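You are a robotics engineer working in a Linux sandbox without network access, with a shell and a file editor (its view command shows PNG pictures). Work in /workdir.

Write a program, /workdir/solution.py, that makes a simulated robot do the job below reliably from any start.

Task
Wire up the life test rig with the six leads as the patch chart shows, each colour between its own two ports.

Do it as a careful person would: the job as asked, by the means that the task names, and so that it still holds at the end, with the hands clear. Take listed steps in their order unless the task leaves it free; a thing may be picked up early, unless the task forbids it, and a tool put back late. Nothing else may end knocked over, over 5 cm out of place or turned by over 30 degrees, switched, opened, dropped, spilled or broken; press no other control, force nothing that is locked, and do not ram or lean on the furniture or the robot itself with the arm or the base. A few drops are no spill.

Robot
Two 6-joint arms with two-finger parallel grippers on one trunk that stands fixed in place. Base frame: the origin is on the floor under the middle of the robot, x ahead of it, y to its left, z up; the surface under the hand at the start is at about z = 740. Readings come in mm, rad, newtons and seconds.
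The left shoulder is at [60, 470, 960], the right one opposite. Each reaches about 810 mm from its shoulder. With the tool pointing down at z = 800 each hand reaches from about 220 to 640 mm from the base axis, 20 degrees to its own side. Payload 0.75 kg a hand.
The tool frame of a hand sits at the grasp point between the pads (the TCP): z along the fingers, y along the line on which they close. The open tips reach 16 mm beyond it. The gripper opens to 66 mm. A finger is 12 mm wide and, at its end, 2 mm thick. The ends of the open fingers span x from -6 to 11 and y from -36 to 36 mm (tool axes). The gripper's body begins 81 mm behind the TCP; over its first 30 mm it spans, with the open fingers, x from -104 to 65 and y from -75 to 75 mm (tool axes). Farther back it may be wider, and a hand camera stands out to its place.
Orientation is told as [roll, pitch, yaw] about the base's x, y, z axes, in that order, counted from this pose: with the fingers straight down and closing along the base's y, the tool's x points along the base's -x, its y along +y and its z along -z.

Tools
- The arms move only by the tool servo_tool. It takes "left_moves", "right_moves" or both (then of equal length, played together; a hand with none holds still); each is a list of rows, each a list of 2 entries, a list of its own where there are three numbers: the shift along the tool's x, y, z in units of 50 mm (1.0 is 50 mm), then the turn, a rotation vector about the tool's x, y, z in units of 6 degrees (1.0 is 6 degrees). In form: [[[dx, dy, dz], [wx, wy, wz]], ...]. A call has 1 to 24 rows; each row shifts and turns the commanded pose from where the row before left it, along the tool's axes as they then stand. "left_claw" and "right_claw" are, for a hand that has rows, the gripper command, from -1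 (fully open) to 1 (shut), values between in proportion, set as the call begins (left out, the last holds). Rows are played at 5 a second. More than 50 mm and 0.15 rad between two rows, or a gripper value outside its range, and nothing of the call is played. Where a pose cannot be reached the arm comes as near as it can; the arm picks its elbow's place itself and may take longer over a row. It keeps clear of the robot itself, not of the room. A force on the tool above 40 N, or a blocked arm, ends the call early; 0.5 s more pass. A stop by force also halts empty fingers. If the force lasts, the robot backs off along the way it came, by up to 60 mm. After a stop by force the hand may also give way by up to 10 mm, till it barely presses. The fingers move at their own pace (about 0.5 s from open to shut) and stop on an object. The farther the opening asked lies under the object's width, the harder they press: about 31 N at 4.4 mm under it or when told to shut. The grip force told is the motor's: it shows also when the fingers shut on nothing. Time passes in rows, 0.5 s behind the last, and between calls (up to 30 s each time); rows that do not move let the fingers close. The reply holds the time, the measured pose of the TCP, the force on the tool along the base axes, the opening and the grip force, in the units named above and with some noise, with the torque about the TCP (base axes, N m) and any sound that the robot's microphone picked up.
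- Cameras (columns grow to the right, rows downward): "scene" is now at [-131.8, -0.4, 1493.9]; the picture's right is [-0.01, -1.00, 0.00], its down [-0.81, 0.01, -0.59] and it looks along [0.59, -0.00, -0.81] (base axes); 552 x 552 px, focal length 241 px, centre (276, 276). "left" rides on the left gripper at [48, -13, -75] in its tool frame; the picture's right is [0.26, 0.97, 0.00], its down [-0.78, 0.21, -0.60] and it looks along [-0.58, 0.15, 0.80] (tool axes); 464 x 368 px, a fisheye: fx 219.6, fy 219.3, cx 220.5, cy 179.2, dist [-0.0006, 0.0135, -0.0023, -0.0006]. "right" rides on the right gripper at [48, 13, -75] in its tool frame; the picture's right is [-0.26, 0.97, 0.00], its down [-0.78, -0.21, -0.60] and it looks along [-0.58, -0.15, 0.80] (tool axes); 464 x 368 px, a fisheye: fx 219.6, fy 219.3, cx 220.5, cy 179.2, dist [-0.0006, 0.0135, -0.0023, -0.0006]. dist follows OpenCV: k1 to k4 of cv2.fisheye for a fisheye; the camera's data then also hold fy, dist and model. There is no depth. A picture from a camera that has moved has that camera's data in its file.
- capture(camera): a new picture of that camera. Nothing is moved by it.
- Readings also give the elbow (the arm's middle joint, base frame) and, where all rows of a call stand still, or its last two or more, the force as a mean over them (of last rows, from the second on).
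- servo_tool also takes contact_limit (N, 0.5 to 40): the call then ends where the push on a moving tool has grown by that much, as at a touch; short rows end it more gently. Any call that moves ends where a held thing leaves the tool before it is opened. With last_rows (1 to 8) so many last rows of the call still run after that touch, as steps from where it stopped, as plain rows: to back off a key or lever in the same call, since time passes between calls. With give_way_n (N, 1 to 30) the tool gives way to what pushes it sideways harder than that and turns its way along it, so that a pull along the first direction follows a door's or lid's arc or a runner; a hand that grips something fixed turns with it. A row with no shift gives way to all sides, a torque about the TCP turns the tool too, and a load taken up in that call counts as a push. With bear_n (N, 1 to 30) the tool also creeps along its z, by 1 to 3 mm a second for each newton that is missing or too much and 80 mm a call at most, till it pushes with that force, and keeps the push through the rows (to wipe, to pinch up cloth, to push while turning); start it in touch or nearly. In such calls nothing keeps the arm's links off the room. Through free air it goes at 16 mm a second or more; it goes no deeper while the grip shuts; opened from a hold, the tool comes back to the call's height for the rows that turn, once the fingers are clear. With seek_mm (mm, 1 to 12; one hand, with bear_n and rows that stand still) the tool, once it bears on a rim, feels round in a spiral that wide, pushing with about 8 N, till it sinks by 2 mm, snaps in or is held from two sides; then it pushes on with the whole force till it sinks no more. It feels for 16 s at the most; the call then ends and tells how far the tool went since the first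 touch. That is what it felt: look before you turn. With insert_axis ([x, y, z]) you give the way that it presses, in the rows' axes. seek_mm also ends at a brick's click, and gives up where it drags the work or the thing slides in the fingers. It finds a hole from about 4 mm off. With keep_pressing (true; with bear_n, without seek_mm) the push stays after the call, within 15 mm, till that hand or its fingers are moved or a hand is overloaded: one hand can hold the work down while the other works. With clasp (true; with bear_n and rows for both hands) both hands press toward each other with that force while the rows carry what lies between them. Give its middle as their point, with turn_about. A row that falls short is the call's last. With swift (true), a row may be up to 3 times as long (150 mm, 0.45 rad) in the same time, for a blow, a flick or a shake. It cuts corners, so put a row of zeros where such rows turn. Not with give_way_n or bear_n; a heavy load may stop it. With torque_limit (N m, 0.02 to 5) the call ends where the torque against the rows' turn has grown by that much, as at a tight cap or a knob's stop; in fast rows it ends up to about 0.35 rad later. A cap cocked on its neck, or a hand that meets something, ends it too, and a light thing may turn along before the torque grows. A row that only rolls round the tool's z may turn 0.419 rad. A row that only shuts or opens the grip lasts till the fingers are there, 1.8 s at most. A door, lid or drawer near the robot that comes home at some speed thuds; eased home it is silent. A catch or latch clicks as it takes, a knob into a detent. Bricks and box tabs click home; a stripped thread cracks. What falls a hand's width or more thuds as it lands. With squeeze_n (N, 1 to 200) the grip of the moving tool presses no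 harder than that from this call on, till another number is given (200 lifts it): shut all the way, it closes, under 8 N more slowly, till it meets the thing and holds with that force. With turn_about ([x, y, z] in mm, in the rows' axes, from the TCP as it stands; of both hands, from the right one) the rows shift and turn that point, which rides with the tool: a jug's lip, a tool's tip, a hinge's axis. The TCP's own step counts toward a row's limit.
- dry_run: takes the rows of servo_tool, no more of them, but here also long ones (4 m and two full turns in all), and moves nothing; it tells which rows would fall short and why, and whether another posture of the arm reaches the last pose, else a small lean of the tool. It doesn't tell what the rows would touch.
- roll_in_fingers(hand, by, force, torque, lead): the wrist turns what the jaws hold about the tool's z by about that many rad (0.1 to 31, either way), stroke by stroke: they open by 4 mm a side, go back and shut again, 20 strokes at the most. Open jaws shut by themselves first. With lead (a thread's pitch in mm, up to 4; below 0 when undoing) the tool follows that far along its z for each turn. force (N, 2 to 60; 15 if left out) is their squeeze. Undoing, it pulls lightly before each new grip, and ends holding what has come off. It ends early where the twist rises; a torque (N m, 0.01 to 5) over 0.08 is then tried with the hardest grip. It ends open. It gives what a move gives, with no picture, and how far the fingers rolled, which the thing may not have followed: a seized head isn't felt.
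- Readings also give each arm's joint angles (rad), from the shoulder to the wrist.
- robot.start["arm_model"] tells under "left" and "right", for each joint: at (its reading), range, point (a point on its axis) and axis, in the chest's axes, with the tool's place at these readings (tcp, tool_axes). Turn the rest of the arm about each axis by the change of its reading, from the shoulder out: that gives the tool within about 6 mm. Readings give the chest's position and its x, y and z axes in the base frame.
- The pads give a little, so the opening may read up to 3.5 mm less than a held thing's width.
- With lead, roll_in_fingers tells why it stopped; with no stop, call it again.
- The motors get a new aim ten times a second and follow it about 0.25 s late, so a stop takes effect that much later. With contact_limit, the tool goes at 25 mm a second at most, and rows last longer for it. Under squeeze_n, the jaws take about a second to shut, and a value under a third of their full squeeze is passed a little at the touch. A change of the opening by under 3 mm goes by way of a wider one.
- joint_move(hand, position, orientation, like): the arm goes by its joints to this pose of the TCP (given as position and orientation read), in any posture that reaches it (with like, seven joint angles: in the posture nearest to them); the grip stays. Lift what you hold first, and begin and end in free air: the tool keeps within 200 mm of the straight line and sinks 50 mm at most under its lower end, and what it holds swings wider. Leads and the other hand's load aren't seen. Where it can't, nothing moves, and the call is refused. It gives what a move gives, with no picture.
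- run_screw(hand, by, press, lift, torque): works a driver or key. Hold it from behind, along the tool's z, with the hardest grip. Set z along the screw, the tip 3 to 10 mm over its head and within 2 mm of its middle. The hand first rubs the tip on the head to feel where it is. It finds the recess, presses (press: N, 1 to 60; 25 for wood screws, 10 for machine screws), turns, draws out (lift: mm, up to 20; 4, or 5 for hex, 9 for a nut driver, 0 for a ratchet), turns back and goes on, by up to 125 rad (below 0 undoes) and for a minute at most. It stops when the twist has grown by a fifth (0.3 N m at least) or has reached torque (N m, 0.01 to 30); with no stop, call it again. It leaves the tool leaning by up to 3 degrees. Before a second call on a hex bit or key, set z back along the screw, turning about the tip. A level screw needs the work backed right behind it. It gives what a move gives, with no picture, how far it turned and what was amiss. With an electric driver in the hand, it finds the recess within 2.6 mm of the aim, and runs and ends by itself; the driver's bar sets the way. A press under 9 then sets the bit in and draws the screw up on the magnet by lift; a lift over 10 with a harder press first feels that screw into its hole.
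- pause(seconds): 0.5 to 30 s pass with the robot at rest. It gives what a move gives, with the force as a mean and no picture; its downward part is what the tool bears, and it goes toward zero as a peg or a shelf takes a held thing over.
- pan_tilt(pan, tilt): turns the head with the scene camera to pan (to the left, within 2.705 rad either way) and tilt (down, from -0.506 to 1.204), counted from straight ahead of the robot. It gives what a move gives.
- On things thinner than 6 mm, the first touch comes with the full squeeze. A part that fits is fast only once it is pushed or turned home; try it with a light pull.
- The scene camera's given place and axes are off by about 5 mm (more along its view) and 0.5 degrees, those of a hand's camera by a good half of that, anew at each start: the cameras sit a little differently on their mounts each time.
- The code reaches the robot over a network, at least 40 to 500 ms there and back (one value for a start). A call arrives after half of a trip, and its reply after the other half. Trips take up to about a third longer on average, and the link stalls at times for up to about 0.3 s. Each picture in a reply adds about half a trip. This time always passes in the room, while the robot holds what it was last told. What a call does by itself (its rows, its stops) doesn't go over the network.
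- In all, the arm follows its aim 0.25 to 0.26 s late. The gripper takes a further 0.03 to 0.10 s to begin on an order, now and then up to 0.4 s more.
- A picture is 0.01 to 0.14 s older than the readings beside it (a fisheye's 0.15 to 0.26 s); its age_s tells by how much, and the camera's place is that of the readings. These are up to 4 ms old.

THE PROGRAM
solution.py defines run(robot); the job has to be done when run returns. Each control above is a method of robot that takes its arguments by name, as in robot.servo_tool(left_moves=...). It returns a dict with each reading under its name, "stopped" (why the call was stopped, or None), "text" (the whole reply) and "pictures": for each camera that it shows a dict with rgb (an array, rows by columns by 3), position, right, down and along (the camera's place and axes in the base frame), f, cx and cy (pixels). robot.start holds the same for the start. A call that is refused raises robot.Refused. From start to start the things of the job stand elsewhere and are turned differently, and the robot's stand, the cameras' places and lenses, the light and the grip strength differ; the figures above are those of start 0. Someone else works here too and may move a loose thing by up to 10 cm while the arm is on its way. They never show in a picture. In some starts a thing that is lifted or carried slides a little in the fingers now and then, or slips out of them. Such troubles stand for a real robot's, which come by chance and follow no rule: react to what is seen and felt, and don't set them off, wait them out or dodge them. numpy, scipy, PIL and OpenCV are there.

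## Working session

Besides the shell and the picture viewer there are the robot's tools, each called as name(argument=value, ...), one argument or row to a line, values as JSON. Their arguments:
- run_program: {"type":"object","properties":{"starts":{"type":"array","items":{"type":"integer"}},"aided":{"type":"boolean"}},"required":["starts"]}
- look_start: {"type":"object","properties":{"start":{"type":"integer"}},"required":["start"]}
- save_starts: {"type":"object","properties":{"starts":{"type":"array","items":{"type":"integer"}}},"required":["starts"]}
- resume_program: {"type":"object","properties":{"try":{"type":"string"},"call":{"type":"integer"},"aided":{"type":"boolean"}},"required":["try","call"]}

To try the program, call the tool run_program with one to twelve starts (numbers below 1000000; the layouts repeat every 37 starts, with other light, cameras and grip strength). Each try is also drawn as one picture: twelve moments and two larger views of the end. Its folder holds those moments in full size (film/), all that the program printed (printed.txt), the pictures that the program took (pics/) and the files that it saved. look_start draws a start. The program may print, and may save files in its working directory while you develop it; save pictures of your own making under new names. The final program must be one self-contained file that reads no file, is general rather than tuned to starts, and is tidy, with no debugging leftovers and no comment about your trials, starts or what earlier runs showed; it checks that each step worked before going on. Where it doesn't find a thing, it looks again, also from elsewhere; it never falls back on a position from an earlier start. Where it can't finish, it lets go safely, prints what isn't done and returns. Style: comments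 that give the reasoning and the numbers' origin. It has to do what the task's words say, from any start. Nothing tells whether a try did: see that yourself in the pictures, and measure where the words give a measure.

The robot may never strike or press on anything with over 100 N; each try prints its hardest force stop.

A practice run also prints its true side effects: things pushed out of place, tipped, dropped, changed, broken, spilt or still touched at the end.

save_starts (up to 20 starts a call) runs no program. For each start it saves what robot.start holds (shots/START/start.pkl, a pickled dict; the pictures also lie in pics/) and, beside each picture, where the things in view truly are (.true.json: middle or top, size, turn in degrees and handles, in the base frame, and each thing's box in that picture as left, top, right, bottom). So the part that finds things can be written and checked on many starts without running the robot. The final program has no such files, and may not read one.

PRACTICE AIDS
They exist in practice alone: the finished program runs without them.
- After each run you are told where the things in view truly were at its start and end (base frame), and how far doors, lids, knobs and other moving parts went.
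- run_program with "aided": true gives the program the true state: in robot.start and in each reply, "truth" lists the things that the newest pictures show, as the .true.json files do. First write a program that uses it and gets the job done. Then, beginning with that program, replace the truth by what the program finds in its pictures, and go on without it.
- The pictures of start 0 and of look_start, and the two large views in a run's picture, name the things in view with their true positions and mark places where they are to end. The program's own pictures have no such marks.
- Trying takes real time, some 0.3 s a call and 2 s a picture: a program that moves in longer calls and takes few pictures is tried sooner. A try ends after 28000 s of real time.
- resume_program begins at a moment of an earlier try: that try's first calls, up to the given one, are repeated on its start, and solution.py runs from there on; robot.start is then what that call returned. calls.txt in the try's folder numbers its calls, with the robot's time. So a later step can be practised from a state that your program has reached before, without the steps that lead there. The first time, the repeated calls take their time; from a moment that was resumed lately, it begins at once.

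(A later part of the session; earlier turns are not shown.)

```bash
cd /workdir && cat src/j_insert.py
```

```text
# ---------------------------------------------------------------------------
# Plugging in. A port takes the pin from about 1.5 mm off, and a joint that is
# asked for a small step sticks and then slips by more than that. So turn and
# elbow are set above the panel, and the shoulder alone brings the pin down.
# ---------------------------------------------------------------------------
SHOULDER = np.eye(6)[1]
ABOVE = 12.0  # height of the pin for looking and lining up; the arm's height scatters by 3 mm
BESIDE = 11.0  # from a port's middle to the plain panel: its ring has a radius of 7 mm
# How far the shoulder's aim lies above that of a descent, for it to stand and to rise.
STANDING, RISING = 0.018, 0.04


class PinGuess:
    """How far the pin may truly be from where it seems, ahead of the camera and to its left. The camera sees
    the panel at 23 degrees, so that a pixel is 1.3 mm ahead and 0.5 mm across. Each miss narrows that down."""

    def __init__(self, ray):
        self.axes, self.offsets = rot_z(bearing(ray)), level_grid((0, 0), (6, 3), 0, 0.25)
        self.odds = (1 + np.sum((self.offsets[..., :2] / [2.6, 1.2]) ** 2, -1)) ** -3

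    def best(self):
        # The port's mouth and the scatter of a descent together spread a try over about 1 mm.
        return self.axes @ self.offsets.reshape(-1, 3)[ndimage.gaussian_filter(self.odds, 4, mode="constant").argmax()]

    def missed(self, seeming):
        """Take in that the pin stood on the panel when it seemed to be this far from the port."""
        apart = norm((seeming @ self.axes + self.offsets)[..., :2], axis=-1)
        self.odds *= 1 - 0.85 * np.exp(-(apart / 1.4) ** 4)


class Insertion:
    """The way of a held plug into a socket. `goal` is the socket's place as this arm's readings count."""

    def __init__(self, cell, arm, socket, grip):
        self.cell, self.arm, self.socket, self.grip, self.goal = cell, arm, socket, grip, socket.place
        self.posture = self.choose_posture()
        self.lead = LEAD[1].copy()  # aim less reading: after a stroke, and for the shoulder after a descent
        # While the shoulder goes down, the elbow slips inward and the turn follows the roll of the forearm.
        self.drift = rot_z(bearing(self.goal - arm.shoulder)) @ [-0.9, 0.6 + 0.5 * np.sign(self.posture[3]), 0]
        self.eye = None  # the camera's place in the latest picture
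        self.snaps = cell.link.snaps

    def choose_posture(self):
        posture = upright_posture(self.cell.bench, self.arm, self.socket, self.grip)
        if posture is None or not LEAN - 0.4 < self.grip.lean < LEAN + 0.14:
            raise Trouble("the plug sits askew in the fingers")
        return posture

    def tip(self, q=None):
        return self.arm.point(self.grip.tip, q)

    def depth(self):
        return (self.goal - self.tip())[2]

    def snapped(self):
        return self.cell.link.snaps > self.snaps

    def swung(self, q, height):
        """These joint angles with the shoulder turned so that the pin is this high above the panel."""
        tip = self.tip(q)
        return q + SHOULDER * (tip[2] - self.goal[2] - height) / norm((tip - self.arm.shoulder)[:2])

    def over(self, place, height):
        """Joint angles with the plug upright over a place on the panel."""
        return self.swung(self.arm.bring(self.posture, self.grip.tip, place, self.grip.upright, -UP, (1, 1, 1, 0.3, 1, 1)), height)

    def beside(self):
        """The places on the panel to either side of the port, as far as the hand has room there."""
        across = BESIDE * self.arm.pose(self.posture)[1][:, 1]
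        places = [self.goal + across * self.arm.sign, self.goal - across * self.arm.sign]
        rooms = [min(self.cell.bench.clearance(self.arm, *self.arm.pose(self.over(place, 0)), 14), 6) for place in places]
        return [place for room, place in sorted(zip(rooms, places), key=lambda pair: -pair[0]) if room > 0 or room == max(rooms)]

    def play(self, way, **options):
        stopped = self.arm.play(way, **options)
        if self.arm.reading("opening") < 8:
            raise Trouble("the plug slipped out of the fingers")
        return stopped

    def approach(self, via=()):
        self.cell.travel(self.arm, self.over(self.beside()[0], ABOVE + 3), via=via)
        self.lead[1] = np.clip(self.arm.lead[1, 1], -0.016, 0.0)
        self.snaps = self.cell.link.snaps
        self.sight()
        self.measure((5, 1.5), 0.3, 20)
        self.straighten()

    def sight(self):
        """Take a picture and place the port by the print round it. The plug is in the same picture, so that the
        arm's own errors drop out."""
        tag(self.socket.colour, self.grip)
        view, box = self.arm.look(), self.socket.box
        for boxes, shift, turn in ((self.cell.bench.boxes, 2, 0.015), ([box], 3, 0.03), (self.cell.bench.boxes, 4, 0.04)):
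            true, found = locate(view, boxes, shift, turn, box) or (None, [])
            if sum(match[0] is box for match in found) >= 2:
                break
        else:
            # With most of the print hidden, a few clear marks near the port will do.
            found = [match for match in match_marks(view, [box], 14) if match[3] > 0.75]
            true = found and view.moved(view_change(view, found, 2, 0.012))
            note("  few marks", len(found))
        goal = view.position + view.axes @ true.axes.T @ (self.socket.place - true.position) if true else None
        if goal is None or norm(goal - self.socket.place) > 9:
            note("  unseen", goal)
            self.cell.jolted = True
            raise Trouble("the panel is not where it was")
        self.goal, self.eye = goal, view.position
        self.grip.take(view, *self.arm.pose())

    def measure(self, *freedom):  # DEV
        contrast = self.grip.measure(*freedom)  # DEV
        note("sight goal", self.goal - self.socket.place, "tip", self.grip.tip, self.grip.lean - LEAN, contrast, "off", self.off(self.tip()))  # DEV

    def off(self, p):  # DEV
        return (p - self.goal) @ rot_z(bearing(self.arm.pose()[1][:, 2]))  # DEV

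    def straighten(self):
        """Set the plug upright if it has turned out to lean by more than the port forgives."""
        if norm(self.arm.pose()[1] @ self.grip.upright + UP) > 0.09:
            note("  straighten")
            self.posture = self.choose_posture()
            self.arm.move(self.swung(self.arm.q, ABOVE + 3), self.over(self.tip() * [1, 1, 0] + self.goal[2] * UP, ABOVE + 3), step=10)
            self.sight()

    def feel(self):
        """Set the pin on the panel beside the port. A picture tells the direction to its tip but hardly the
        distance; now the tip is where that line meets the panel. Gives False if it stands on something else."""
        grip = self.grip
        for place in self.beside():
            self.line_up(place, 2.5)
            self.lower(5)
            if self.depth() > 2.5:
                self.lower(4)
            self.sight()
            self.measure((3, 1), 0.15, 20)
            farther = norm(self.tip() - self.eye) * self.depth() / (self.tip() - self.eye)[2]
            note("FEEL", farther)
            # A cable under the pin makes it seem 10 mm farther.
            if -13 < farther < 6:
                grip.tip += farther * unit(grip.tip - grip.view.position)
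                self.measure((1, 0.6), 0.12, 0)
                grip.tip += (grip.tip - grip.view.position) * self.depth() / (self.tip() - self.eye)[2]
                self.straighten()
                return True
        return False

    def line_up(self, target, tolerance=0.7):
        """Set turn and elbow so that the shoulder will swing the pin on to a place on the panel.

        A stroke that is run again ends within about 0.7 mm of the same place, so it is repeated
        with its end corrected by a part of what it missed.
        """
        arm, back, target = self.arm, np.array([-0.014, 0, -0.026, 0, 0, 0]), target - self.drift
        for k in range(7):
            miss = self.tip(self.swung(arm.q, 0)) - target
            note("  miss", self.off(miss + self.goal)[:2], -self.depth())
            if norm(miss[:2]) < tolerance + 0.15 * k and self.depth() < -3:
                return
            want = self.swung(arm.bring(arm.q, self.grip.tip, target), ABOVE - 2)
            if k:
                self.lead[[0, 2]] = np.clip(self.lead + 0.65 * (want - arm.q), LEAD[1] - 0.02, LEAD[1] + 0.02)[[0, 2]]
            aim = np.r_[(want + self.lead)[:3] - STANDING * SHOULDER[:3], arm.aim[3:]]
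            first = aim + SHOULDER * np.interp(want[1] - arm.q[1], (-0.006, -0.003, 0.008, 0.012), (STANDING - RISING, 0, 0, STANDING))
            # The pin leaves the panel before it moves along it.
            lift = [arm.aim + SHOULDER * (first - arm.aim)] if self.depth() > -3 else []
            if self.play(lift + [first + back] * 2 + [aim + back * t for t in (0.55, 0.3, 0.1, 0)]):
                self.cell.jolted = True
                raise Trouble("the hand met something")
        if norm((self.tip(self.swung(arm.q, 0)) - target)[:2]) > 4:
            raise Trouble("something holds the hand off the port")

    def lower(self, force):
        """Bring the pin down by the shoulder alone, till it presses with about this force. Gives how far
        the aims lie from the joints but for that force."""
        arm = self.arm
        aim = arm.aim.copy()
        aim[1] = arm.pushing(self.swung(arm.q, min(-self.depth(), 0)), self.grip.tip, -force * UP)[1] + self.lead[1]
        rest = arm.aim - arm.q
        self.play([arm.aim + (aim - arm.aim) * t for t in (0.45, 0.65, 0.8, 0.9, 1)])
        rest[1] = self.lead[1]
        note("  entry", self.off(self.tip()))
        return rest

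    def push(self, rest, drift):
        """Push, harder step by step, till the plug snaps in (at about 9 N) or sinks no more.

        A plug pivots in the fingers, and jams in the port once it leans. So the hand is held over the port:
        where it entered, but for the share `drift` of its offset, which is put down to the plug's lean.
        """
        arm, force, trim = self.arm, 6.0, 0.0
        forward = unit(arm.pose()[1][:, 2] * [1, 1, 0])
        entry = (self.tip() - self.goal) @ forward
        for _ in range(8):
            before, tip, snapped = self.depth(), self.tip(), self.snapped()
            miss = entry * np.interp(before, (3, 7), (1, 1 - drift)) - (tip - self.goal) @ forward
            trim = np.clip(trim + 0.6 * miss, -2.5, 2.5) if before > 2 else 0.0
            place = tip - 3 * UP * (before > 1.5) + (miss + trim) * forward
            aim = arm.pushing(arm.bring(arm.q, self.grip.tip, place, self.grip.upright, -UP, np.ones(6)), self.grip.tip, -force * UP)
            stopped = self.play(list(np.linspace(arm.aim, aim + rest - [0, 0, 0.004, 0, 0, 0], 3)[1:]))
            note("  push", force, self.off(self.tip()), stopped or "")
            if snapped or stopped or not -2 < self.depth() < PIN + 4:
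                return
            if self.snapped():
                force = max(force + 2, 11)
            # The rim's funnel may still guide a pin that has sunk into it; the plain panel does not.
            elif self.depth() < before + 0.8 and force >= (6 if self.depth() < 0.4 else 12 if self.depth() < 3 else 15):
                return
            else:
                force = min(force + 3, 15)

    def ease(self):
        """Stop pressing, and hold the plug so lightly for a moment that the port sets it straight."""
        self.play([self.arm.rest()] * 2)
        try:
            self.play([self.arm.aim] * 4, opening=0, squeeze_n=1.5)
        finally:
            self.arm.play([self.arm.aim] * 2, opening=0, squeeze_n=200)
        note("  eased", self.off(self.tip()))

    def pull(self):
        """Draw the pin straight out. Gives False if the plug holds against a light pull."""
        arm = self.arm
        self.play([arm.rest()] * 2)
        # An aim 26 mm above the soft arm pulls with 10 to 15 N.
        for _ in range(3):
            if self.depth() > -4:
                above = np.r_[self.tip()[:2], self.goal[2] + ABOVE]
                arm.move(arm.bring(arm.q, self.grip.tip, above, self.grip.upright, -UP, np.ones(6)), step=6)
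                note("  pull", self.off(self.tip()))
        return self.depth() < 8

    def sweep(self):
        """Wipe cables off the port with the pin: to either side, then away from the arm. Each stroke
        passes 5 mm beside the hole, and ends where the plug's body clears what it has pushed."""
        arm, outward = self.arm, unit((self.goal - self.arm.shoulder) * [1, 1, 0])
        for turn in (np.pi / 2, -np.pi / 2, 0):
            way, beside = rot_z(turn) @ outward, -5 * (outward if turn else np.cross(UP, outward))
            self.line_up(self.goal + beside - 6 * way, 1.5)
            self.lower(2)
            if self.depth() < 2:
                stroke = [arm.bring(arm.q, self.grip.tip, self.tip() + length * way) for length in range(4, 27, 4)]
                self.play([arm.aim + q - arm.q for q in stroke if self.cell.bench.clearance(arm, *arm.pose(q), 12) > 0] or [arm.aim])
                note("  swept", self.off(self.tip()))
            arm.move(self.swung(arm.q, ABOVE))

    def standing(self):
        """How far the plug's body stands above the panel, given that its pin is in the port."""
        self.sight()
        self.measure((5, 1), 0.09, 20)
        ray = self.tip() - self.eye
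        return PIN + self.eye[2] + ray[2] * norm((self.goal - self.eye)[:2]) / norm(ray[:2]) - self.goal[2]

    def peck(self, guess):
        """Try the likeliest place for the port. Gives how deep the pin went."""
        self.line_up(self.goal - guess.best())
        rest = self.lower(3)
        entry = self.tip() - self.goal
        self.push(rest, 0.4)
        for _ in range(2):
            if not self.snapped() and 5 < self.depth() < PIN + 4:
                self.ease()
                self.push(rest, 0.0)
        note("PECK", 0, self.snapped(), self.depth(), "seen", entry @ guess.axes, guess.best() @ guess.axes, 0)
        if -2 < self.depth() < 3:
            guess.missed(entry)
        return self.depth()

    def run(self):
        guess, sweeps, trust = PinGuess(self.tip() - self.eye), 0, 0
        for _ in range(8):
            if not trust and not self.feel():
                depth = -np.inf
            else:
                depth, trust = self.peck(guess), (trust or 3) - 1
            if self.snapped():
                return self.release()
            if -2 < depth < 3:
                continue
            # Neither on the panel nor home: the plug has shifted in the fingers, or a cable is in the way.
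            if not self.pull():
                standing = self.standing()
                note("FAST", standing)
                if standing < 2.5:
                    return self.release()
                self.ease()
                self.pull()
                break
            if not -2 < depth < 7.5:
                if sweeps == 2 or depth > PIN + 4:
                    break
                self.sweep()
                sweeps += 1
            trust = 0
            self.sight()
            self.measure((5, 1), 0.3, 29)
            self.straighten()
        self.arm.move(self.swung(self.arm.q, ABOVE))
        raise Trouble("the plug does not go in")

    def release(self):
        arm = self.arm
        self.socket.filled = True
        self.play([arm.rest()])
        note("standing", self.standing())  # DEV
        arm.play([arm.aim], opening=22)
        self.cell.held = None
        # The fingers leave along themselves, so that they slide out from under the cable.
        tcp, axes = arm.pose()
        arm.move(arm.bring(arm.q, np.zeros(3), tcp - 40 * axes[:, 2] + 15 * UP), step=15)
```

```bash
cd /workdir && sed -n 1,230p src/k_job.py
```

```text
# ---------------------------------------------------------------------------
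# The job. A lead is lifted whole by one plug, so that it comes free of the
# others, and let down where its second plug will be easy to take. Its rear
# port is served first and each box by the arm on its side: then no hand has to
# reach under or over a cable that is already in.
# ---------------------------------------------------------------------------
CABLE = 400.0
LEAD_LENGTH = 480.0  # from the middle of one plug to the tip of the other
STRAIGHT = 150.0  # so much cable is laid straight behind a plug, which it would turn otherwise
TETHER = 270.0  # how far from a seated plug its twin is carried or laid, so that the cable stays slack
WIDTH = 420.0  # other people's things begin 48 cm to either side of the rig's middle


class Job:
    def __init__(self, cell):
        self.cell, self.bench, self.arms = cell, cell.bench, cell.arms
        self.ground = None  # the bench as the head camera last saw it
        self.shunned = []  # places at which a plug could not be taken
        self.tried = []  # places at which the present lead has been laid

    def sockets(self, colour, filled):
        return [s for s in self.bench.sockets if s.colour == colour and s.filled == filled]

    def room(self, places):
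        return np.min([box.distance(places) for box in self.bench.boxes], axis=0)

    def shunning(self, places, more=()):
        return sum(norm(places - place, axis=-1) < 25 for place in [*self.shunned, *more])

    def floor(self):
        """A grid of the places on the bench where leads may be put."""
        near, far = self.cell.front + 40, self.bench.chart[0] - 40
        middle = np.mean([box.pose[1] for box in self.bench.boxes])
        return level_grid(((near + far) / 2, middle), ((far - near) / 2, WIDTH), TABLE + THICK / 2, 20.0)

    def on_floor(self, values, places):
        """Values given on that grid, at any places; beyond it they rise by 10 for each mm."""
        cells = (self.floor()[0, 0, :2] - places[..., :2]) / 20
        within = np.clip(cells, 0, np.subtract(values.shape, 1))
        return ndimage.map_coordinates(values, np.moveaxis(within, -1, 0), order=1) + 200 * norm(cells - within, axis=-1)

    # ---- which port, by which arm ----

    def course(self, colour):
        """The lead's empty sockets in the order in which they are served, each with its arm: the one on
        the side of the lead's rear box (of the narrower, if it has two), wherever that reaches."""
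        front, *rear = sorted(self.bench.boxes, key=lambda box: box.pose[0])
        home = min((s.box for s in self.bench.sockets if s.colour == colour), key=lambda box: (box is front, box.size[1]))
        arms = self.arms if home.pose[1] == max(box.pose[1] for box in rear) else self.arms[::-1]
        course = []
        for socket in sorted(self.sockets(colour, False), key=lambda s: (s.box is front, norm(s.place - arms[0].shoulder))):
            able = [arm for arm in arms if upright_posture(self.bench, arm, socket) is not None]
            if not able:
                raise Trouble("no arm reaches the port")
            course.append((socket, able[0]))
        return course

    def order(self):
        """The leads from the middle of the rear row outward, so that each hand works away from its finished cables."""
        rear = sorted(self.bench.boxes, key=lambda box: box.pose[0])[1:]
        middle = np.mean([box.pose[1] for box in rear])
        ends = {}
        for socket in self.bench.sockets:
            ends.setdefault(socket.colour, []).extend([socket.place[1] - middle] * (socket.box in rear))
        return sorted(ends, key=lambda colour: (len(ends[colour]) < 2, sum(ends[colour]) > 0, abs(sum(ends[colour]))))

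    # ---- finding a plug ----

    def inspect(self, colour, place, arms):
        """The plugs of a colour round a place, as a hand sees them from close by, and that ground."""
        for pitch, arm in itertools.product((10, -5, -20, -35), arms):
            q = self.cell.vantage(arm, place, 215, (pitch,), (0, 30, -30))
            if q is not None:
                self.cell.travel(arm, q, opening=66)
                tag("inspect")
                ground = Ground(arm.look(), place, (85, 85), self.bench.solids + [Fingers(arm)])
                plugs = ground.plugs(colour)
                note("inspect", arm.side, place, [(p.place[:2], p.angle, p.score) for p in plugs])
                return [plug for plug in plugs if plug.score > 0.6 and self.room(plug.place) > 3], ground
        return [], None

    def search(self, colour, hint):
        """Give the plugs of a colour, one close look after another."""
        if hint and not self.cell.jolted:
            yield self.inspect(colour, *hint)
        self.ground = Ground(self.cell.overview(), (450, 30), (260, 600), self.bench.solids)
        candidates, tried = [plug for plug in self.ground.plugs(colour) if self.room(plug.place) > 0], []
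        note("scene", colour, [(p.place[:2], p.angle, p.score) for p in candidates[:5]])
        for candidate in sorted(candidates, key=lambda plug: 0.05 * self.shunning(plug.place) - plug.score):
            near = all(norm(candidate.place - s.place) < CABLE for s in self.sockets(colour, True))
            if near and len(tried) < 4 and all(norm(candidate.place - place) > 50 for place in tried):
                tried.append(candidate.place)
                yield self.inspect(colour, candidate.place, sorted(self.arms, key=lambda arm: norm(arm.shoulder - candidate.place)))

    # ---- planning ----

    def givers(self, plug):
        """The grasps in which a plug can be lifted at all, the most upright first."""
        grasps = [Grasp(arm, turn, rad(tilt)) for tilt in (10, -10, 25, -25, 37, -37) for turn in (0, np.pi) for arm in self.arms]
        return ([grasp for grasp in grasps if grasp.possible(self.bench, [plug.place], [plug.angle])[0]]
                or [grasp for grasp in grasps if grasp.possible(self.bench, [plug.place], [plug.angle], SPARE / 3, 0)[0]])

    def poses(self):
        """All ways for a plug to lie on the bench: a grid of places and angles."""
        grid, angles = self.floor(), np.arange(-np.pi, np.pi, np.pi / 12)
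        return np.repeat(grid[:, :, None], len(angles), 2), np.broadcast_to(angles, (*grid.shape[:2], len(angles)))

    def chances(self, grasps, places, turns, wanted):
        """How likely one of these grasps will take a plug that is meant to lie so, for the `wanted` ones. When
        a plug is let go, the cable shifts it by some 10 mm and turns it by up to half a radian."""
        fits, wanted = np.zeros(turns.shape, bool), ndimage.maximum_filter(wanted, (3, 3, 7), mode=("nearest", "nearest", "wrap"))
        for grasp in grasps:
            untried = wanted & ~fits
            fits[untried] = grasp.possible(self.bench, places[untried], turns[untried])
        return ndimage.gaussian_filter(fits * 1.0, (0.6, 0.6, 1.5), mode=("nearest", "nearest", "wrap"))

    def staging(self, plug, givers, taker):
        """Where to lay a plug so that the taker can bring it to a port, or at least can lift it if it could not
        so far. Gives the grasp for carrying it there and the plug as it is to lie, or None."""
        places, turns = self.poses()
        tips = places + (BODY / 2 + PIN) * heading(turns)
        room = np.minimum(self.room(places), self.room(tips))
        free = (room > 18) & (tips[..., 0] > self.cell.front + 25)
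        free &= np.any([norm(places - arm.shoulder, axis=-1) < 750 for arm in {grasp.arm for grasp in givers}], axis=0)
        cost = (2 * np.maximum(55 - room, 0) + 0.1 * norm(places - plug.place, axis=-1)
                + 900 * self.ground.clutter(places, 20, plug.colour) + 300 * self.shunning(places, self.tried))
        # The cable turns a plug till the pin points away from where it comes from.
        anchors = self.sockets(plug.colour, True)
        for anchor in anchors:
            free &= norm(places - anchor.place, axis=-1) < TETHER + 25
            cost += 120 * wrap(turns - bearing(places - anchor.place)) ** 2
        chances = self.chances([Grasp(taker)], places, turns, free)
        if all(grasp.arm is not taker for grasp in givers):
            chances = np.maximum(chances, 0.65 * self.chances([Grasp(taker, turn, 0.0) for turn in (0, np.pi)], places, turns, free))
        free &= chances > 0.05
        places, turns, cost = places[free], turns[free], (cost + 700 * (1 - chances))[free]
        least, best = np.inf, None
        trails = {arm: self.trails(plug.colour, arm, plug.place, places, turns)[0] for arm in {grasp.arm for grasp in givers} if not anchors}
        for k, grasp in enumerate(givers):
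            q, reached = grasp.arm.joints_for(*grasp.pose(places, turns))
            if anchors:
                # Spinning the wrist twists the cable.
                total = cost + 6 * (q[:, 5] - (grasp.arm.q if self.cell.held else grasp.joints(plug, 0))[5]) ** 2
            else:
                total = cost + trails[grasp.arm]
            total = np.where(reached, total + 3 * k, np.inf)
            worth = np.argsort(total)[:min(600, np.sum(total < least))]
            fits = worth[grasp.possible(self.bench, places[worth], turns[worth], room=8)]
            if len(fits):
                least, best = total[fits[0]], (grasp, Plug(plug.colour, places[fits[0]], turns[fits[0]], 1.0))
        note("staging", least)
        return best

    def landing_costs(self, colour, arm, start):
        """For each place of the floor, how bad it is for letting down the second plug of a lead that hangs over `start`."""
        places = self.floor()
        reach = norm((places - arm.shoulder)[..., :2], axis=-1)
        # It swings and lands up to 4 cm off, and on its way it must not catch on a box.
        passing = np.min([self.room(start + (places - start) * t) for t in np.linspace(0.2, 1, 9)], axis=0)
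        return (0.15 * np.maximum(75 - self.room(places), 0) ** 2 + 4 * np.maximum(self.cell.front + 75 - places[..., 0], 0)
                + 900 * self.ground.clutter(places, 25, colour) + 2 * np.maximum(-passing, 0) + 5 * np.maximum(reach - 640, 0))

    def landing_for_port(self, colour, arm, start, socket, taker):
        """Where the second plug is best left while the first goes into a socket, for the taker to fetch it."""
        places, turns = self.poses()
        out = (places[:, :, 0] - socket.place) * [1, 1, 0]
        outward = np.abs(wrap(turns - bearing(out)[..., None])) <= np.pi / 24
        cost = 700 * (1 - (self.chances([Grasp(taker)], places, turns, outward) * outward).max(-1))
        # From the hand over the port, the cable reaches 280 mm along the bench.
        cost += 9 * np.maximum(norm(out, axis=-1) - 280, 0) + 1.5 * np.maximum(250 - norm(out, axis=-1), 0)
        # The cable is to run neither under the hand nor over another box.
        back = bearing(-arm.pose(upright_posture(self.bench, arm, socket))[1][:, 2])
        cost += 200 * np.maximum(0.9 - np.abs(wrap(bearing(out) - back)), 0)
        for t in (0.4, 0.6, 0.8):
            cost += 25 * sum(box.distance(socket.place + t * out) < 0 for box in self.bench.boxes if box is not socket.box)
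        # It touches down a little farther out, and is drawn straight from there.
        costs, touches = self.landing_costs(colour, arm, start), places[:, :, 0] + 45 * unit(out)
        best = np.unravel_index((cost + (costs + self.on_floor(costs, touches)) / 2).argmin(), cost.shape)
        return places[best][0], touches[best]

    def trails(self, colour, arm, start, places, turns):
        """For plugs that are to lie so, the cost of the best way to lay out the cable, and where the second plug
        then lands. All of the cable is laid out, since slack curls into loops; it may bend once."""
        bends, short = np.array(list(itertools.product(np.arange(-1.6, 1.61, 0.2), (0, 40, 80)))).T
        bend = (places - STRAIGHT * heading(turns))[:, None]
        ends = bend - (LEAD_LENGTH + 10 - STRAIGHT - short)[:, None] * heading(turns[:, None] + bends)
        cost = self.on_floor(self.landing_costs(colour, arm, start), ends) + 50 * bends ** 2 + 0.03 * short ** 2
        floor = self.floor()
        under = 50 * np.clip(1 - self.room(floor) / 15, 0, 4) + 150 * self.ground.clutter(floor, 12, colour)
        for points in [bend + t * (places[:, None] - bend) for t in (0.3, 0.6)] + [bend + t * (ends - bend) for t in np.arange(0, 1, 0.2)]:
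            # A cable may lie nearer to the bench's edge than a plug.
            cost += self.on_floor(under, points + np.clip(floor[-1, 0, 0] - points[..., :1], 0, 25) * [1, 0, 0])
        return cost.min(1), ends[np.arange(len(ends)), cost.argmin(1)]

    def plan(self, plugs, ground, taker):
        """Choose a plug and a grasp. Gives them with the plug as it is to be laid first, or with None to go straight on."""
        options = []
        for plug in plugs:
            beside = plug.place + corners((-12, -4, 4), (-13, -9, 0, 9, 13), (0,)) @ rot_z(plug.angle).T
            cost = 3 * (1 - plug.score) + 5 * ground.clutter(beside, 2, plug.colour).mean() + 0.8 * self.shunning(plug.place)
            direct = Grasp(taker).possible(self.bench, [plug.place], [plug.angle], SPARE / 2, 4)[0]
            options += [(cost, plug, True)] * bool(direct) + [(cost + 1.5, plug, False)]
        for _, plug, direct in sorted(options, key=lambda option: option[0]):
            staged = (Grasp(taker), None) if direct else self.staging(plug, self.givers(plug), taker)
            if staged:
                return plug, *staged
        return None

    # ---- taking, carrying and laying ----

    def touch_down(self, grasp, plug, opening=None):
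        """Lower the fingertips on to the bench, so that their height is certain, and stop pressing.
        Gives how far above the bench they stand."""
        arm = grasp.arm
        stopped = arm.move(grasp.joints(plug, 20), step=15, opening=opening) or arm.move(grasp.joints(plug, 6), step=9)
        if not stopped and (arm.pose()[0] - grasp.pose(plug.place, plug.angle)[0])[2] < 10.5:
            # The farther the arm reaches, the softer it is and the deeper it has to aim.
            arm.move(grasp.joints(plug, -2 - norm((plug.place - arm.shoulder)[:2]) / 120), step=5)
        arm.play([arm.rest()])
        miss = arm.pose()[0] - grasp.pose(plug.place, plug.angle)[0]
        note("touch", miss @ rot_z(plug.angle))
        return miss[2]

    @staticmethod
    def neighbours(ground, plug):
        """How far from a plug's left and right side the next plug begins, and whether anything at all lies within the jaws."""
        across, gaps, crowded = np.arange(8, 28.0), [], False
        for side in (1, -1):
            beside = plug.place + corners((-14, -8, -2, 4), side * across, (0,)) @ rot_z(plug.angle).T
            taken = ground.clutter(beside, 0.8).reshape(4, -1)
```

```bash
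cd /workdir && sed -n 230,450p src/k_job.py; cat dev.py
```

```text
            taken = ground.clutter(beside, 0.8).reshape(4, -1)
            # What is 7 mm wide is no cable.
            wide = np.lib.stride_tricks.sliding_window_view(np.sort(taken, axis=0)[-2] > 0.5, 7).all(1)
            gaps.append(across[wide.argmax()] - THICK / 2 if wide.any() else np.inf)
            crowded |= taken[:, 2:7].max() > 0.5
        return np.array(gaps), crowded

    def reach_down(self, grasp, plug):
        """Set the fingertips down on either side of a plug, each in the middle of the room that it has there.
        Gives the plug as last seen, the fingertips' height, and whether something else lies between them."""
        arm, doubted = grasp.arm, self.shunning(plug.place) > 1
        # The fingers come down to about 1.7 mm sideways, and a narrow gap may take several tries.
        dithers = [0, 1.5, -1.5, 0.5]
        for _ in range(6):
            self.cell.travel(arm, grasp.joints(plug, HOVER), opening=JAWS)
            tag("hover")
            ground = Ground(arm.look(), plug.place, (22, 22), self.bench.solids + [Fingers(arm)])
            seen = ground.plugs(plug.colour)
            note("hover", [(((p.place - plug.place) @ rot_z(plug.angle))[:2], wrap(p.angle - plug.angle), p.score) for p in seen])
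            # Glare can hide a plug from so close; if it was found here twice, the fingers will tell.
            if not seen and not doubted:
                raise Trouble("the plug is gone")
            before, plug = plug, min(seen or [plug], key=lambda other: norm(other.place - plug.place))
            if not grasp.possible(self.bench, [plug.place], [plug.angle], 0, -3)[0]:
                raise Trouble("the plug lies otherwise than it seemed")
            if norm(plug.place - before.place) > 12 or abs(wrap(plug.angle - before.angle)) > 0.25:
                continue
            gaps, crowded = self.neighbours(ground, plug)
            left, right = np.clip(gaps / 2 - 0.7, 0.3, (JAWS - THICK) / 2)
            note("gaps", gaps, crowded)
            aim = plug.shifted(0, (left - right) / 2 + dithers.pop(0))
            height = self.touch_down(grasp, aim, THICK + left + right)
            # The bench's height is known to 3 mm; a cable is 4 mm thick, and another plug 13.
            if height < 8.5:
                return plug, height, crowded
            arm.move(grasp.joints(aim, HOVER), step=15)
            if not dithers:
                break
        raise Trouble("the fingers do not get down beside the plug")

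    def pick(self, grasp, plug):
        """Take a plug. Gives the grip, or None if it will do for carrying only."""
        arm = grasp.arm
        self.shunned.append(plug.place)
        plug, height, crowded = self.reach_down(grasp, plug)
        arm.play([arm.aim], opening=0)
        # The pads give by 1 mm on a plug. On its edge it is 4 mm wider, and so it is with a cable beside
        # it; that is left lying if the fingers close higher up.
        wide = arm.reading("opening") >= 14
        if wide and crowded:
            arm.play([arm.aim], opening=JAWS)
            arm.move(grasp.joints(plug, 14), step=15)
            arm.move(grasp.joints(plug, height + 5), step=5)
            arm.play([arm.aim], opening=0)
        width, grip = arm.reading("opening"), grasp.grip(plug, *arm.pose(), wide)
        if not 10 < width < 18.5:
            arm.play([arm.aim], opening=JAWS)
            arm.move(grasp.joints(plug, HOVER), step=15)
            raise Trouble(f"the fingers closed to {width} mm, not on a plug")
        self.shunned.pop()
        self.cell.held = grasp
        if not grasp.for_plugging or height > 5 or wide and crowded:
            return None
        self.cell.travel(arm, grasp.joints(plug, HOVER))
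        tag("grip", grip)
        first = grip.tip.copy()  # DEV
        grip.take(arm.look(), *arm.pose())
        grip.on_edge = arm.reading("opening") >= 14
        contrast = grip.measure((5, 3.5), 0.45, 14)
        note("grip", first, grip.tip, grip.lean - LEAN, contrast, width)
        return grip

    def hang(self, place, goal):
        """Hold the lead up so that its second plug hangs 6 cm over a place. The cable keeps some of every bend
        and twist, so the tail points down as far as it can without a turn on the way to the joint angles `goal`."""
        grasp = self.cell.held
        arm, out = grasp.arm, unit((place - grasp.arm.shoulder) * [1, 1, 0])
        *angles, astray = np.array(list(itertools.product(bearing(out) + np.arange(-1.5, 1.6, 0.3), np.pi - np.arange(0.5, 1.6, 0.2),
                                                          np.arange(-3, 3.1, 0.25), (-120, -80, -40, 0, 40, 80)))).T
        axes = Rotation.from_euler("ZYZ", np.transpose(angles)).as_matrix()
        tail = -axes @ grasp.axes[0]
        level, rise = tail * [1, 1, 0], 1 + tail[:, 2:]
        # The stiff cable bows out from the tail, the wider and the longer the more that points up.
        tcp = place * [1, 1, 0] + astray[:, None] * out - 35 * rise * unit(level) - 15 * level + (TABLE + LEAD_LENGTH + 55 - 45 * rise) * UP
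        q, reached = arm.joints_for(tcp, axes, SPARE / 2)
        reached &= (norm((tcp - HAND * axes[..., 2] - arm.shoulder)[:, :2], axis=1) > 130) & (q[:, 4] > 0.5)
        twist = np.arccos(np.clip(axes[..., 1] @ arm.pose(goal)[1][:, 1], -1, 1))
        cost = np.arccos(np.clip(-tail[:, 2], -1, 1)) ** 2 + 3 * twist ** 2 + 0.15 * np.sum((q - goal) ** 2, 1) + (astray / 25) ** 2
        if not reached.any():
            raise Trouble("the lead cannot be lifted here")
        best = np.where(reached, cost, np.inf).argmin()
        note("hang", q[best], "tail", tail[best], "twist", twist[best], astray[best])
        self.cell.travel(arm, q[best])
        tag("hang")  # DEV
        self.cell.link.capture("scene")  # DEV

    def paying_out(self, start, landing, end, goal):
        """Lift the whole lead where it lies and carry it over a landing place. Gives the way on to above
        `end`, along which the second plug touches down and the cable is laid out."""
        way, last = unit((end - landing) * [1, 1, 0]), norm((end - landing)[:2])
        self.hang(start, goal)
        self.hang(landing - 25 * way, goal)
        tcp = self.cell.held.arm.pose()[0]
        bow, taut = (tcp - landing + 25 * way) * [1, 1, 0], tcp[2] - TABLE - 70
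        lengths = np.linspace(25, last, 4)[:, None]
        heights = np.minimum(np.sqrt(np.maximum(taut ** 2 - lengths ** 2, 0)) - 25, LEAD_LENGTH + 80 - lengths)
        return list(landing + lengths * way + bow * (1 - lengths / last) + UP * np.maximum(heights, CRUISE - TABLE))

    def overhead(self, anchor, end, beyond=0.0):
        """Places on an arch over the lead's seated plug. Carried along it, the cable is lifted clear and
        cannot catch on the other plugs. By going `beyond` the end, its slack falls away from the arm."""
        arm = self.cell.held.arm
        aside = np.cross(UP, unit((end - anchor.place) * [1, 1, 0]))
        places = np.linspace(arm.pose()[0], end + beyond * aside * np.sign(aside @ (end - arm.shoulder)), 6)[1:] * [1, 1, 0]
        if self.room(places).min() > 20:
            return []
        heights = np.sqrt(np.maximum(TETHER ** 2 - norm((places - anchor.place)[:, :2], axis=1) ** 2, 0))
        return list(places + UP * np.maximum(anchor.place[2] + BODY + heights, CRUISE)[:, None])

    def lay(self, laid):
        grasp = self.cell.held
        arm, anchors, start = grasp.arm, self.sockets(laid.colour, True), grasp.arm.pose()[0]
        self.tried.append(laid.place)
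        if anchors:
            via = self.overhead(anchors[0], laid.place)[:-1]
        else:
            landing = self.trails(laid.colour, arm, start, laid.place[None], np.array([laid.angle]))[1][0]
            note("land at", landing)
            via = self.paying_out(start, landing, laid.shifted(-STRAIGHT, 0).place, grasp.joints(laid, HOVER))
        # Coming in along the pin draws the cable straight, so that it does not turn the plug afterwards.
        behind = laid.shifted(-45, 0)
        first = behind if grasp.possible(self.bench, [behind.place], [behind.angle], room=12)[0] else laid
        self.cell.travel(arm, grasp.joints(first, HOVER), via=via)
        self.touch_down(grasp, laid)
        arm.play([arm.aim], opening=JAWS)
        self.cell.held = None
        arm.move(grasp.joints(laid, HOVER), step=15)
        tag("laid")  # DEV
        self.cell.link.capture("scene")  # DEV

    def lay_ready(self, colour, taker):
        """Lay the held plug where the taker can grip it afresh. Gives where to look for it."""
        grasp = self.cell.held
        plan = self.staging(Plug(colour, grasp.arm.pose()[0], 0.0, 1.0), [grasp], taker)
        if not plan:
            raise Trouble("no room to lay the plug")
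        note("lay", plan[1].place[:2], plan[1].angle)
        self.lay(plan[1])
        return plan[1].place, [taker, grasp.arm]

    def let_go(self, colour):
        """Free the hand after trouble. Gives where to look for the plug, if it was laid down in good order."""
        for _ in range(2):
            if self.cell.held and self.cell.held.arm.reading("opening") > 8:
                try:
                    return self.lay_ready(colour, self.cell.held.arm)
                except Trouble as trouble:
                    note("TROUBLE laying", trouble)
        if self.cell.held:
            arm, self.cell.held = self.cell.held.arm, None
            arm.play([arm.rest()], opening=JAWS)
        return None

    # ---- the whole ----

    def advance(self, colour, hint):
        """Plug in one plug of a lead, or lay it ready. Gives where to look next, if that is known."""
        for plugs, ground in self.search(colour, hint):
            (socket, taker), *later = self.course(colour)
            plan = self.plan(plugs, ground, taker)
            if plan:
                break
        else:
            raise Trouble("no plug to be had")
        plug, grasp, laid = plan
        note("plan", str(socket), grasp.arm.side, plug.place[:2], plug.angle, grasp.tilt, laid and (laid.place[:2], laid.angle, taker.side))
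        grip = self.pick(grasp, plug)
        if laid:
            self.lay(laid)
            return laid.place, [taker, grasp.arm]
        if not grip:
            return self.lay_ready(colour, taker)
        insertion = Insertion(self.cell, taker, socket, grip)
        note("insert", insertion.posture)
        if later:
            place, landing = self.landing_for_port(colour, taker, plug.place, socket, later[0][1])
            note("land at", landing, place)
            via, hint = self.paying_out(plug.place, landing, socket.place, insertion.posture), (place, [later[0][1], taker])
        else:
            via, hint = self.overhead(self.sockets(colour, True)[0], socket.place, 55), None
        insertion.approach(via)
        insertion.run()
        return hint

    def wire(self, colour):
        hint, troubles = None, 0
        self.shunned, self.tried = [], []
        for _ in range(12):
            if not self.sockets(colour, False) or troubles > 4:
                return
            note("==", colour)
            try:
                hint = self.advance(colour, hint)
            except Trouble as trouble:
                note("TROUBLE", trouble)
                troubles += 1
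                hint = self.let_go(colour)

    def work(self):
        for _ in range(2):
            for colour in self.order():
                self.wire(colour)
        self.cell.overview()
import sys,time,pickle,glob,os,traceback
INK_SCALE=4
for f in sorted(glob.glob('/workdir/src/*.py')):
    exec(compile(open(f).read(),f,'exec'))
np.set_printoptions(precision=2,suppress=True,linewidth=250)
PN={'sample':['EARTH','FEED','A','B','C'],'battery':['EARTH','POS','NEG'],'counter':['COM','1','2','3']}
def mk(f='/workdir/tpl4.pkl'):
    T=pickle.load(open(f,'rb')); B=[]
    for n,o in T.items():
        b=Box(n,[o['D'],o['W'],o['H']],o['pitch'],o['row'],PN[n],o['ink']); b.pose=o['pose'].copy(); B.append(b)
    return B
def fmt(a):
    if isinstance(a,np.ndarray): return '('+' '.join(('%.0f' if abs(x)>=50 else '%.1f' if abs(x)>=3 else '%.2f')%x for x in a.ravel())+')'
    if isinstance(a,(list,tuple)): return '['+' '.join(map(fmt,a))+']'
    if isinstance(a,(float,np.floating)): return '%.2f'%a
    return str(a)
class Cap(BaseException): pass
L=None
def note(*a):
    if L is None: return
    if a[0]=='plan': L.now=a[1]
    if a[0]=='==': L.keep()
    L.say(*a)
def tag(t,grip=None):
    if L is not None: L.tag,L.grip=t,grip
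class DevLink(Link):
    def __init__(s,robot,cap=1e9):
        super().__init__(robot); s.n=0; s.k=0; s.tag=''; s.grip=None; s.now=''; s.f=open('log.txt','w'); s.pf=open('pics.pkl','wb'); s.cell=None; s.cap=cap
    def say(s,*a): print(*map(fmt,a),file=s.f,flush=True)
    def keep(s):
        c=s.cell
        st=dict(arms=[(a.error,a.lead,a.aim,a.shoulder) for a in c.arms],boxes=[b.pose for b in c.bench.boxes],chart=c.bench.chart,
                sockets=[(x.colour,x.filled) for x in c.bench.sockets],shift=c.head_shift,front=c.front,parked=[a in c.parked for a in c.arms])
        pickle.dump(st,open(f'state{s.n}.pkl','wb'))
    def call(s,name,**k):
        if s.readings['clock']>s.cap: raise Cap()
        r=super().call(name,**k); s.n+=1
        if 'left_position' in r:
            ex=[l[:150] for l in r['text'].split('\n') if l.startswith('heard') or 'out of reach' in l]
            if 'squeeze_n' in k: ex+=[r['left_grasp_force'],r['right_grasp_force']]
            for h in('left','right'):
                if h+'_moves' in k or k.get('hand')==h:
                    s.say(f"    #{s.n} [{r['clock']}] {h[0]} n={len(k.get(h+'_moves',[]))}",np.array(r[h+'_position']),'F',np.array(r[h+'_ft_force']).round(),'op',r[h+'_opening'],('STOP '+r['stopped'][:110]) if r['stopped'] else '',ex or '')
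        if name=='capture':
            p=dict(r['pictures'][k['camera']]); p['tag']=s.tag; p['cam']=k['camera']; p['truth']=r.get('truth'); p['state']={a:b for a,b in s.readings.items() if a not in('pictures','truth','text','arm_model')}
            c=s.cell; p['extra']=None
            if c:
                p['boxes']=[b.pose.copy() for b in c.bench.boxes]; p['chart']=c.bench.chart; p['filled']=[x.filled for x in c.bench.sockets]; p['job']=s.now
                if k['camera']=='scene': v=View(p).moved(c.head_shift)
                else:
                    a=c.arms[k['camera']=='right']; v=a.view(p); p['pose']=a.pose()
                    if s.grip: p['extra']=((s.now or 'red').split()[0],*a.pose(),s.grip.tip.copy(),s.grip.lean)
                p['view']=(v.position,v.axes)
            p['rgb']=cv2.imencode('.png',p['rgb'])[1]; pickle.dump(p,s.pf); s.pf.flush()
            s.say(f'    #{s.n} pic',s.k,k['camera'],s.tag); s.k+=1; s.tag=''; s.grip=None
        return r
def restore(cell,state):
    st=pickle.load(open(state,'rb'))
    for a,x,p in zip(cell.arms,st['arms'],st['parked']):
        a.error,a.lead,a.aim,a.shoulder=x
        if p: cell.parked.add(a)
    for b,x in zip(cell.bench.boxes,st['boxes']): b.pose=x
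    for b,x in zip(cell.bench.sockets,st['sockets']):
        b.colour,b.filled=x[:2]
    cell.bench.chart,cell.head_shift,cell.front=st['chart'],st['shift'],st['front']; cell.bench.rebuild()
def go(robot,cap=1e9,state=None,todo=None):
    global L
    L=link=DevLink(robot,cap); t=time.process_time()
    if 'arm_model' not in link.readings: link.readings=dict(link.readings,arm_model=pickle.load(open('/workdir/shots/0/start.pkl','rb'))['arm_model'])
    cell=link.cell=Cell(link,mk())
    try:
        if state: restore(cell,state)
        else: cell.prepare()
        (todo or Job.work)(Job(cell))
    except Cap: link.say('CAP')
    except BaseException: link.say('CRASH',traceback.format_exc())
    n=sum(x.filled for x in cell.bench.sockets)
    link.say('END',n,'t',link.readings['clock'],'cpu',time.process_time()-t)
    print('filled',n)
```

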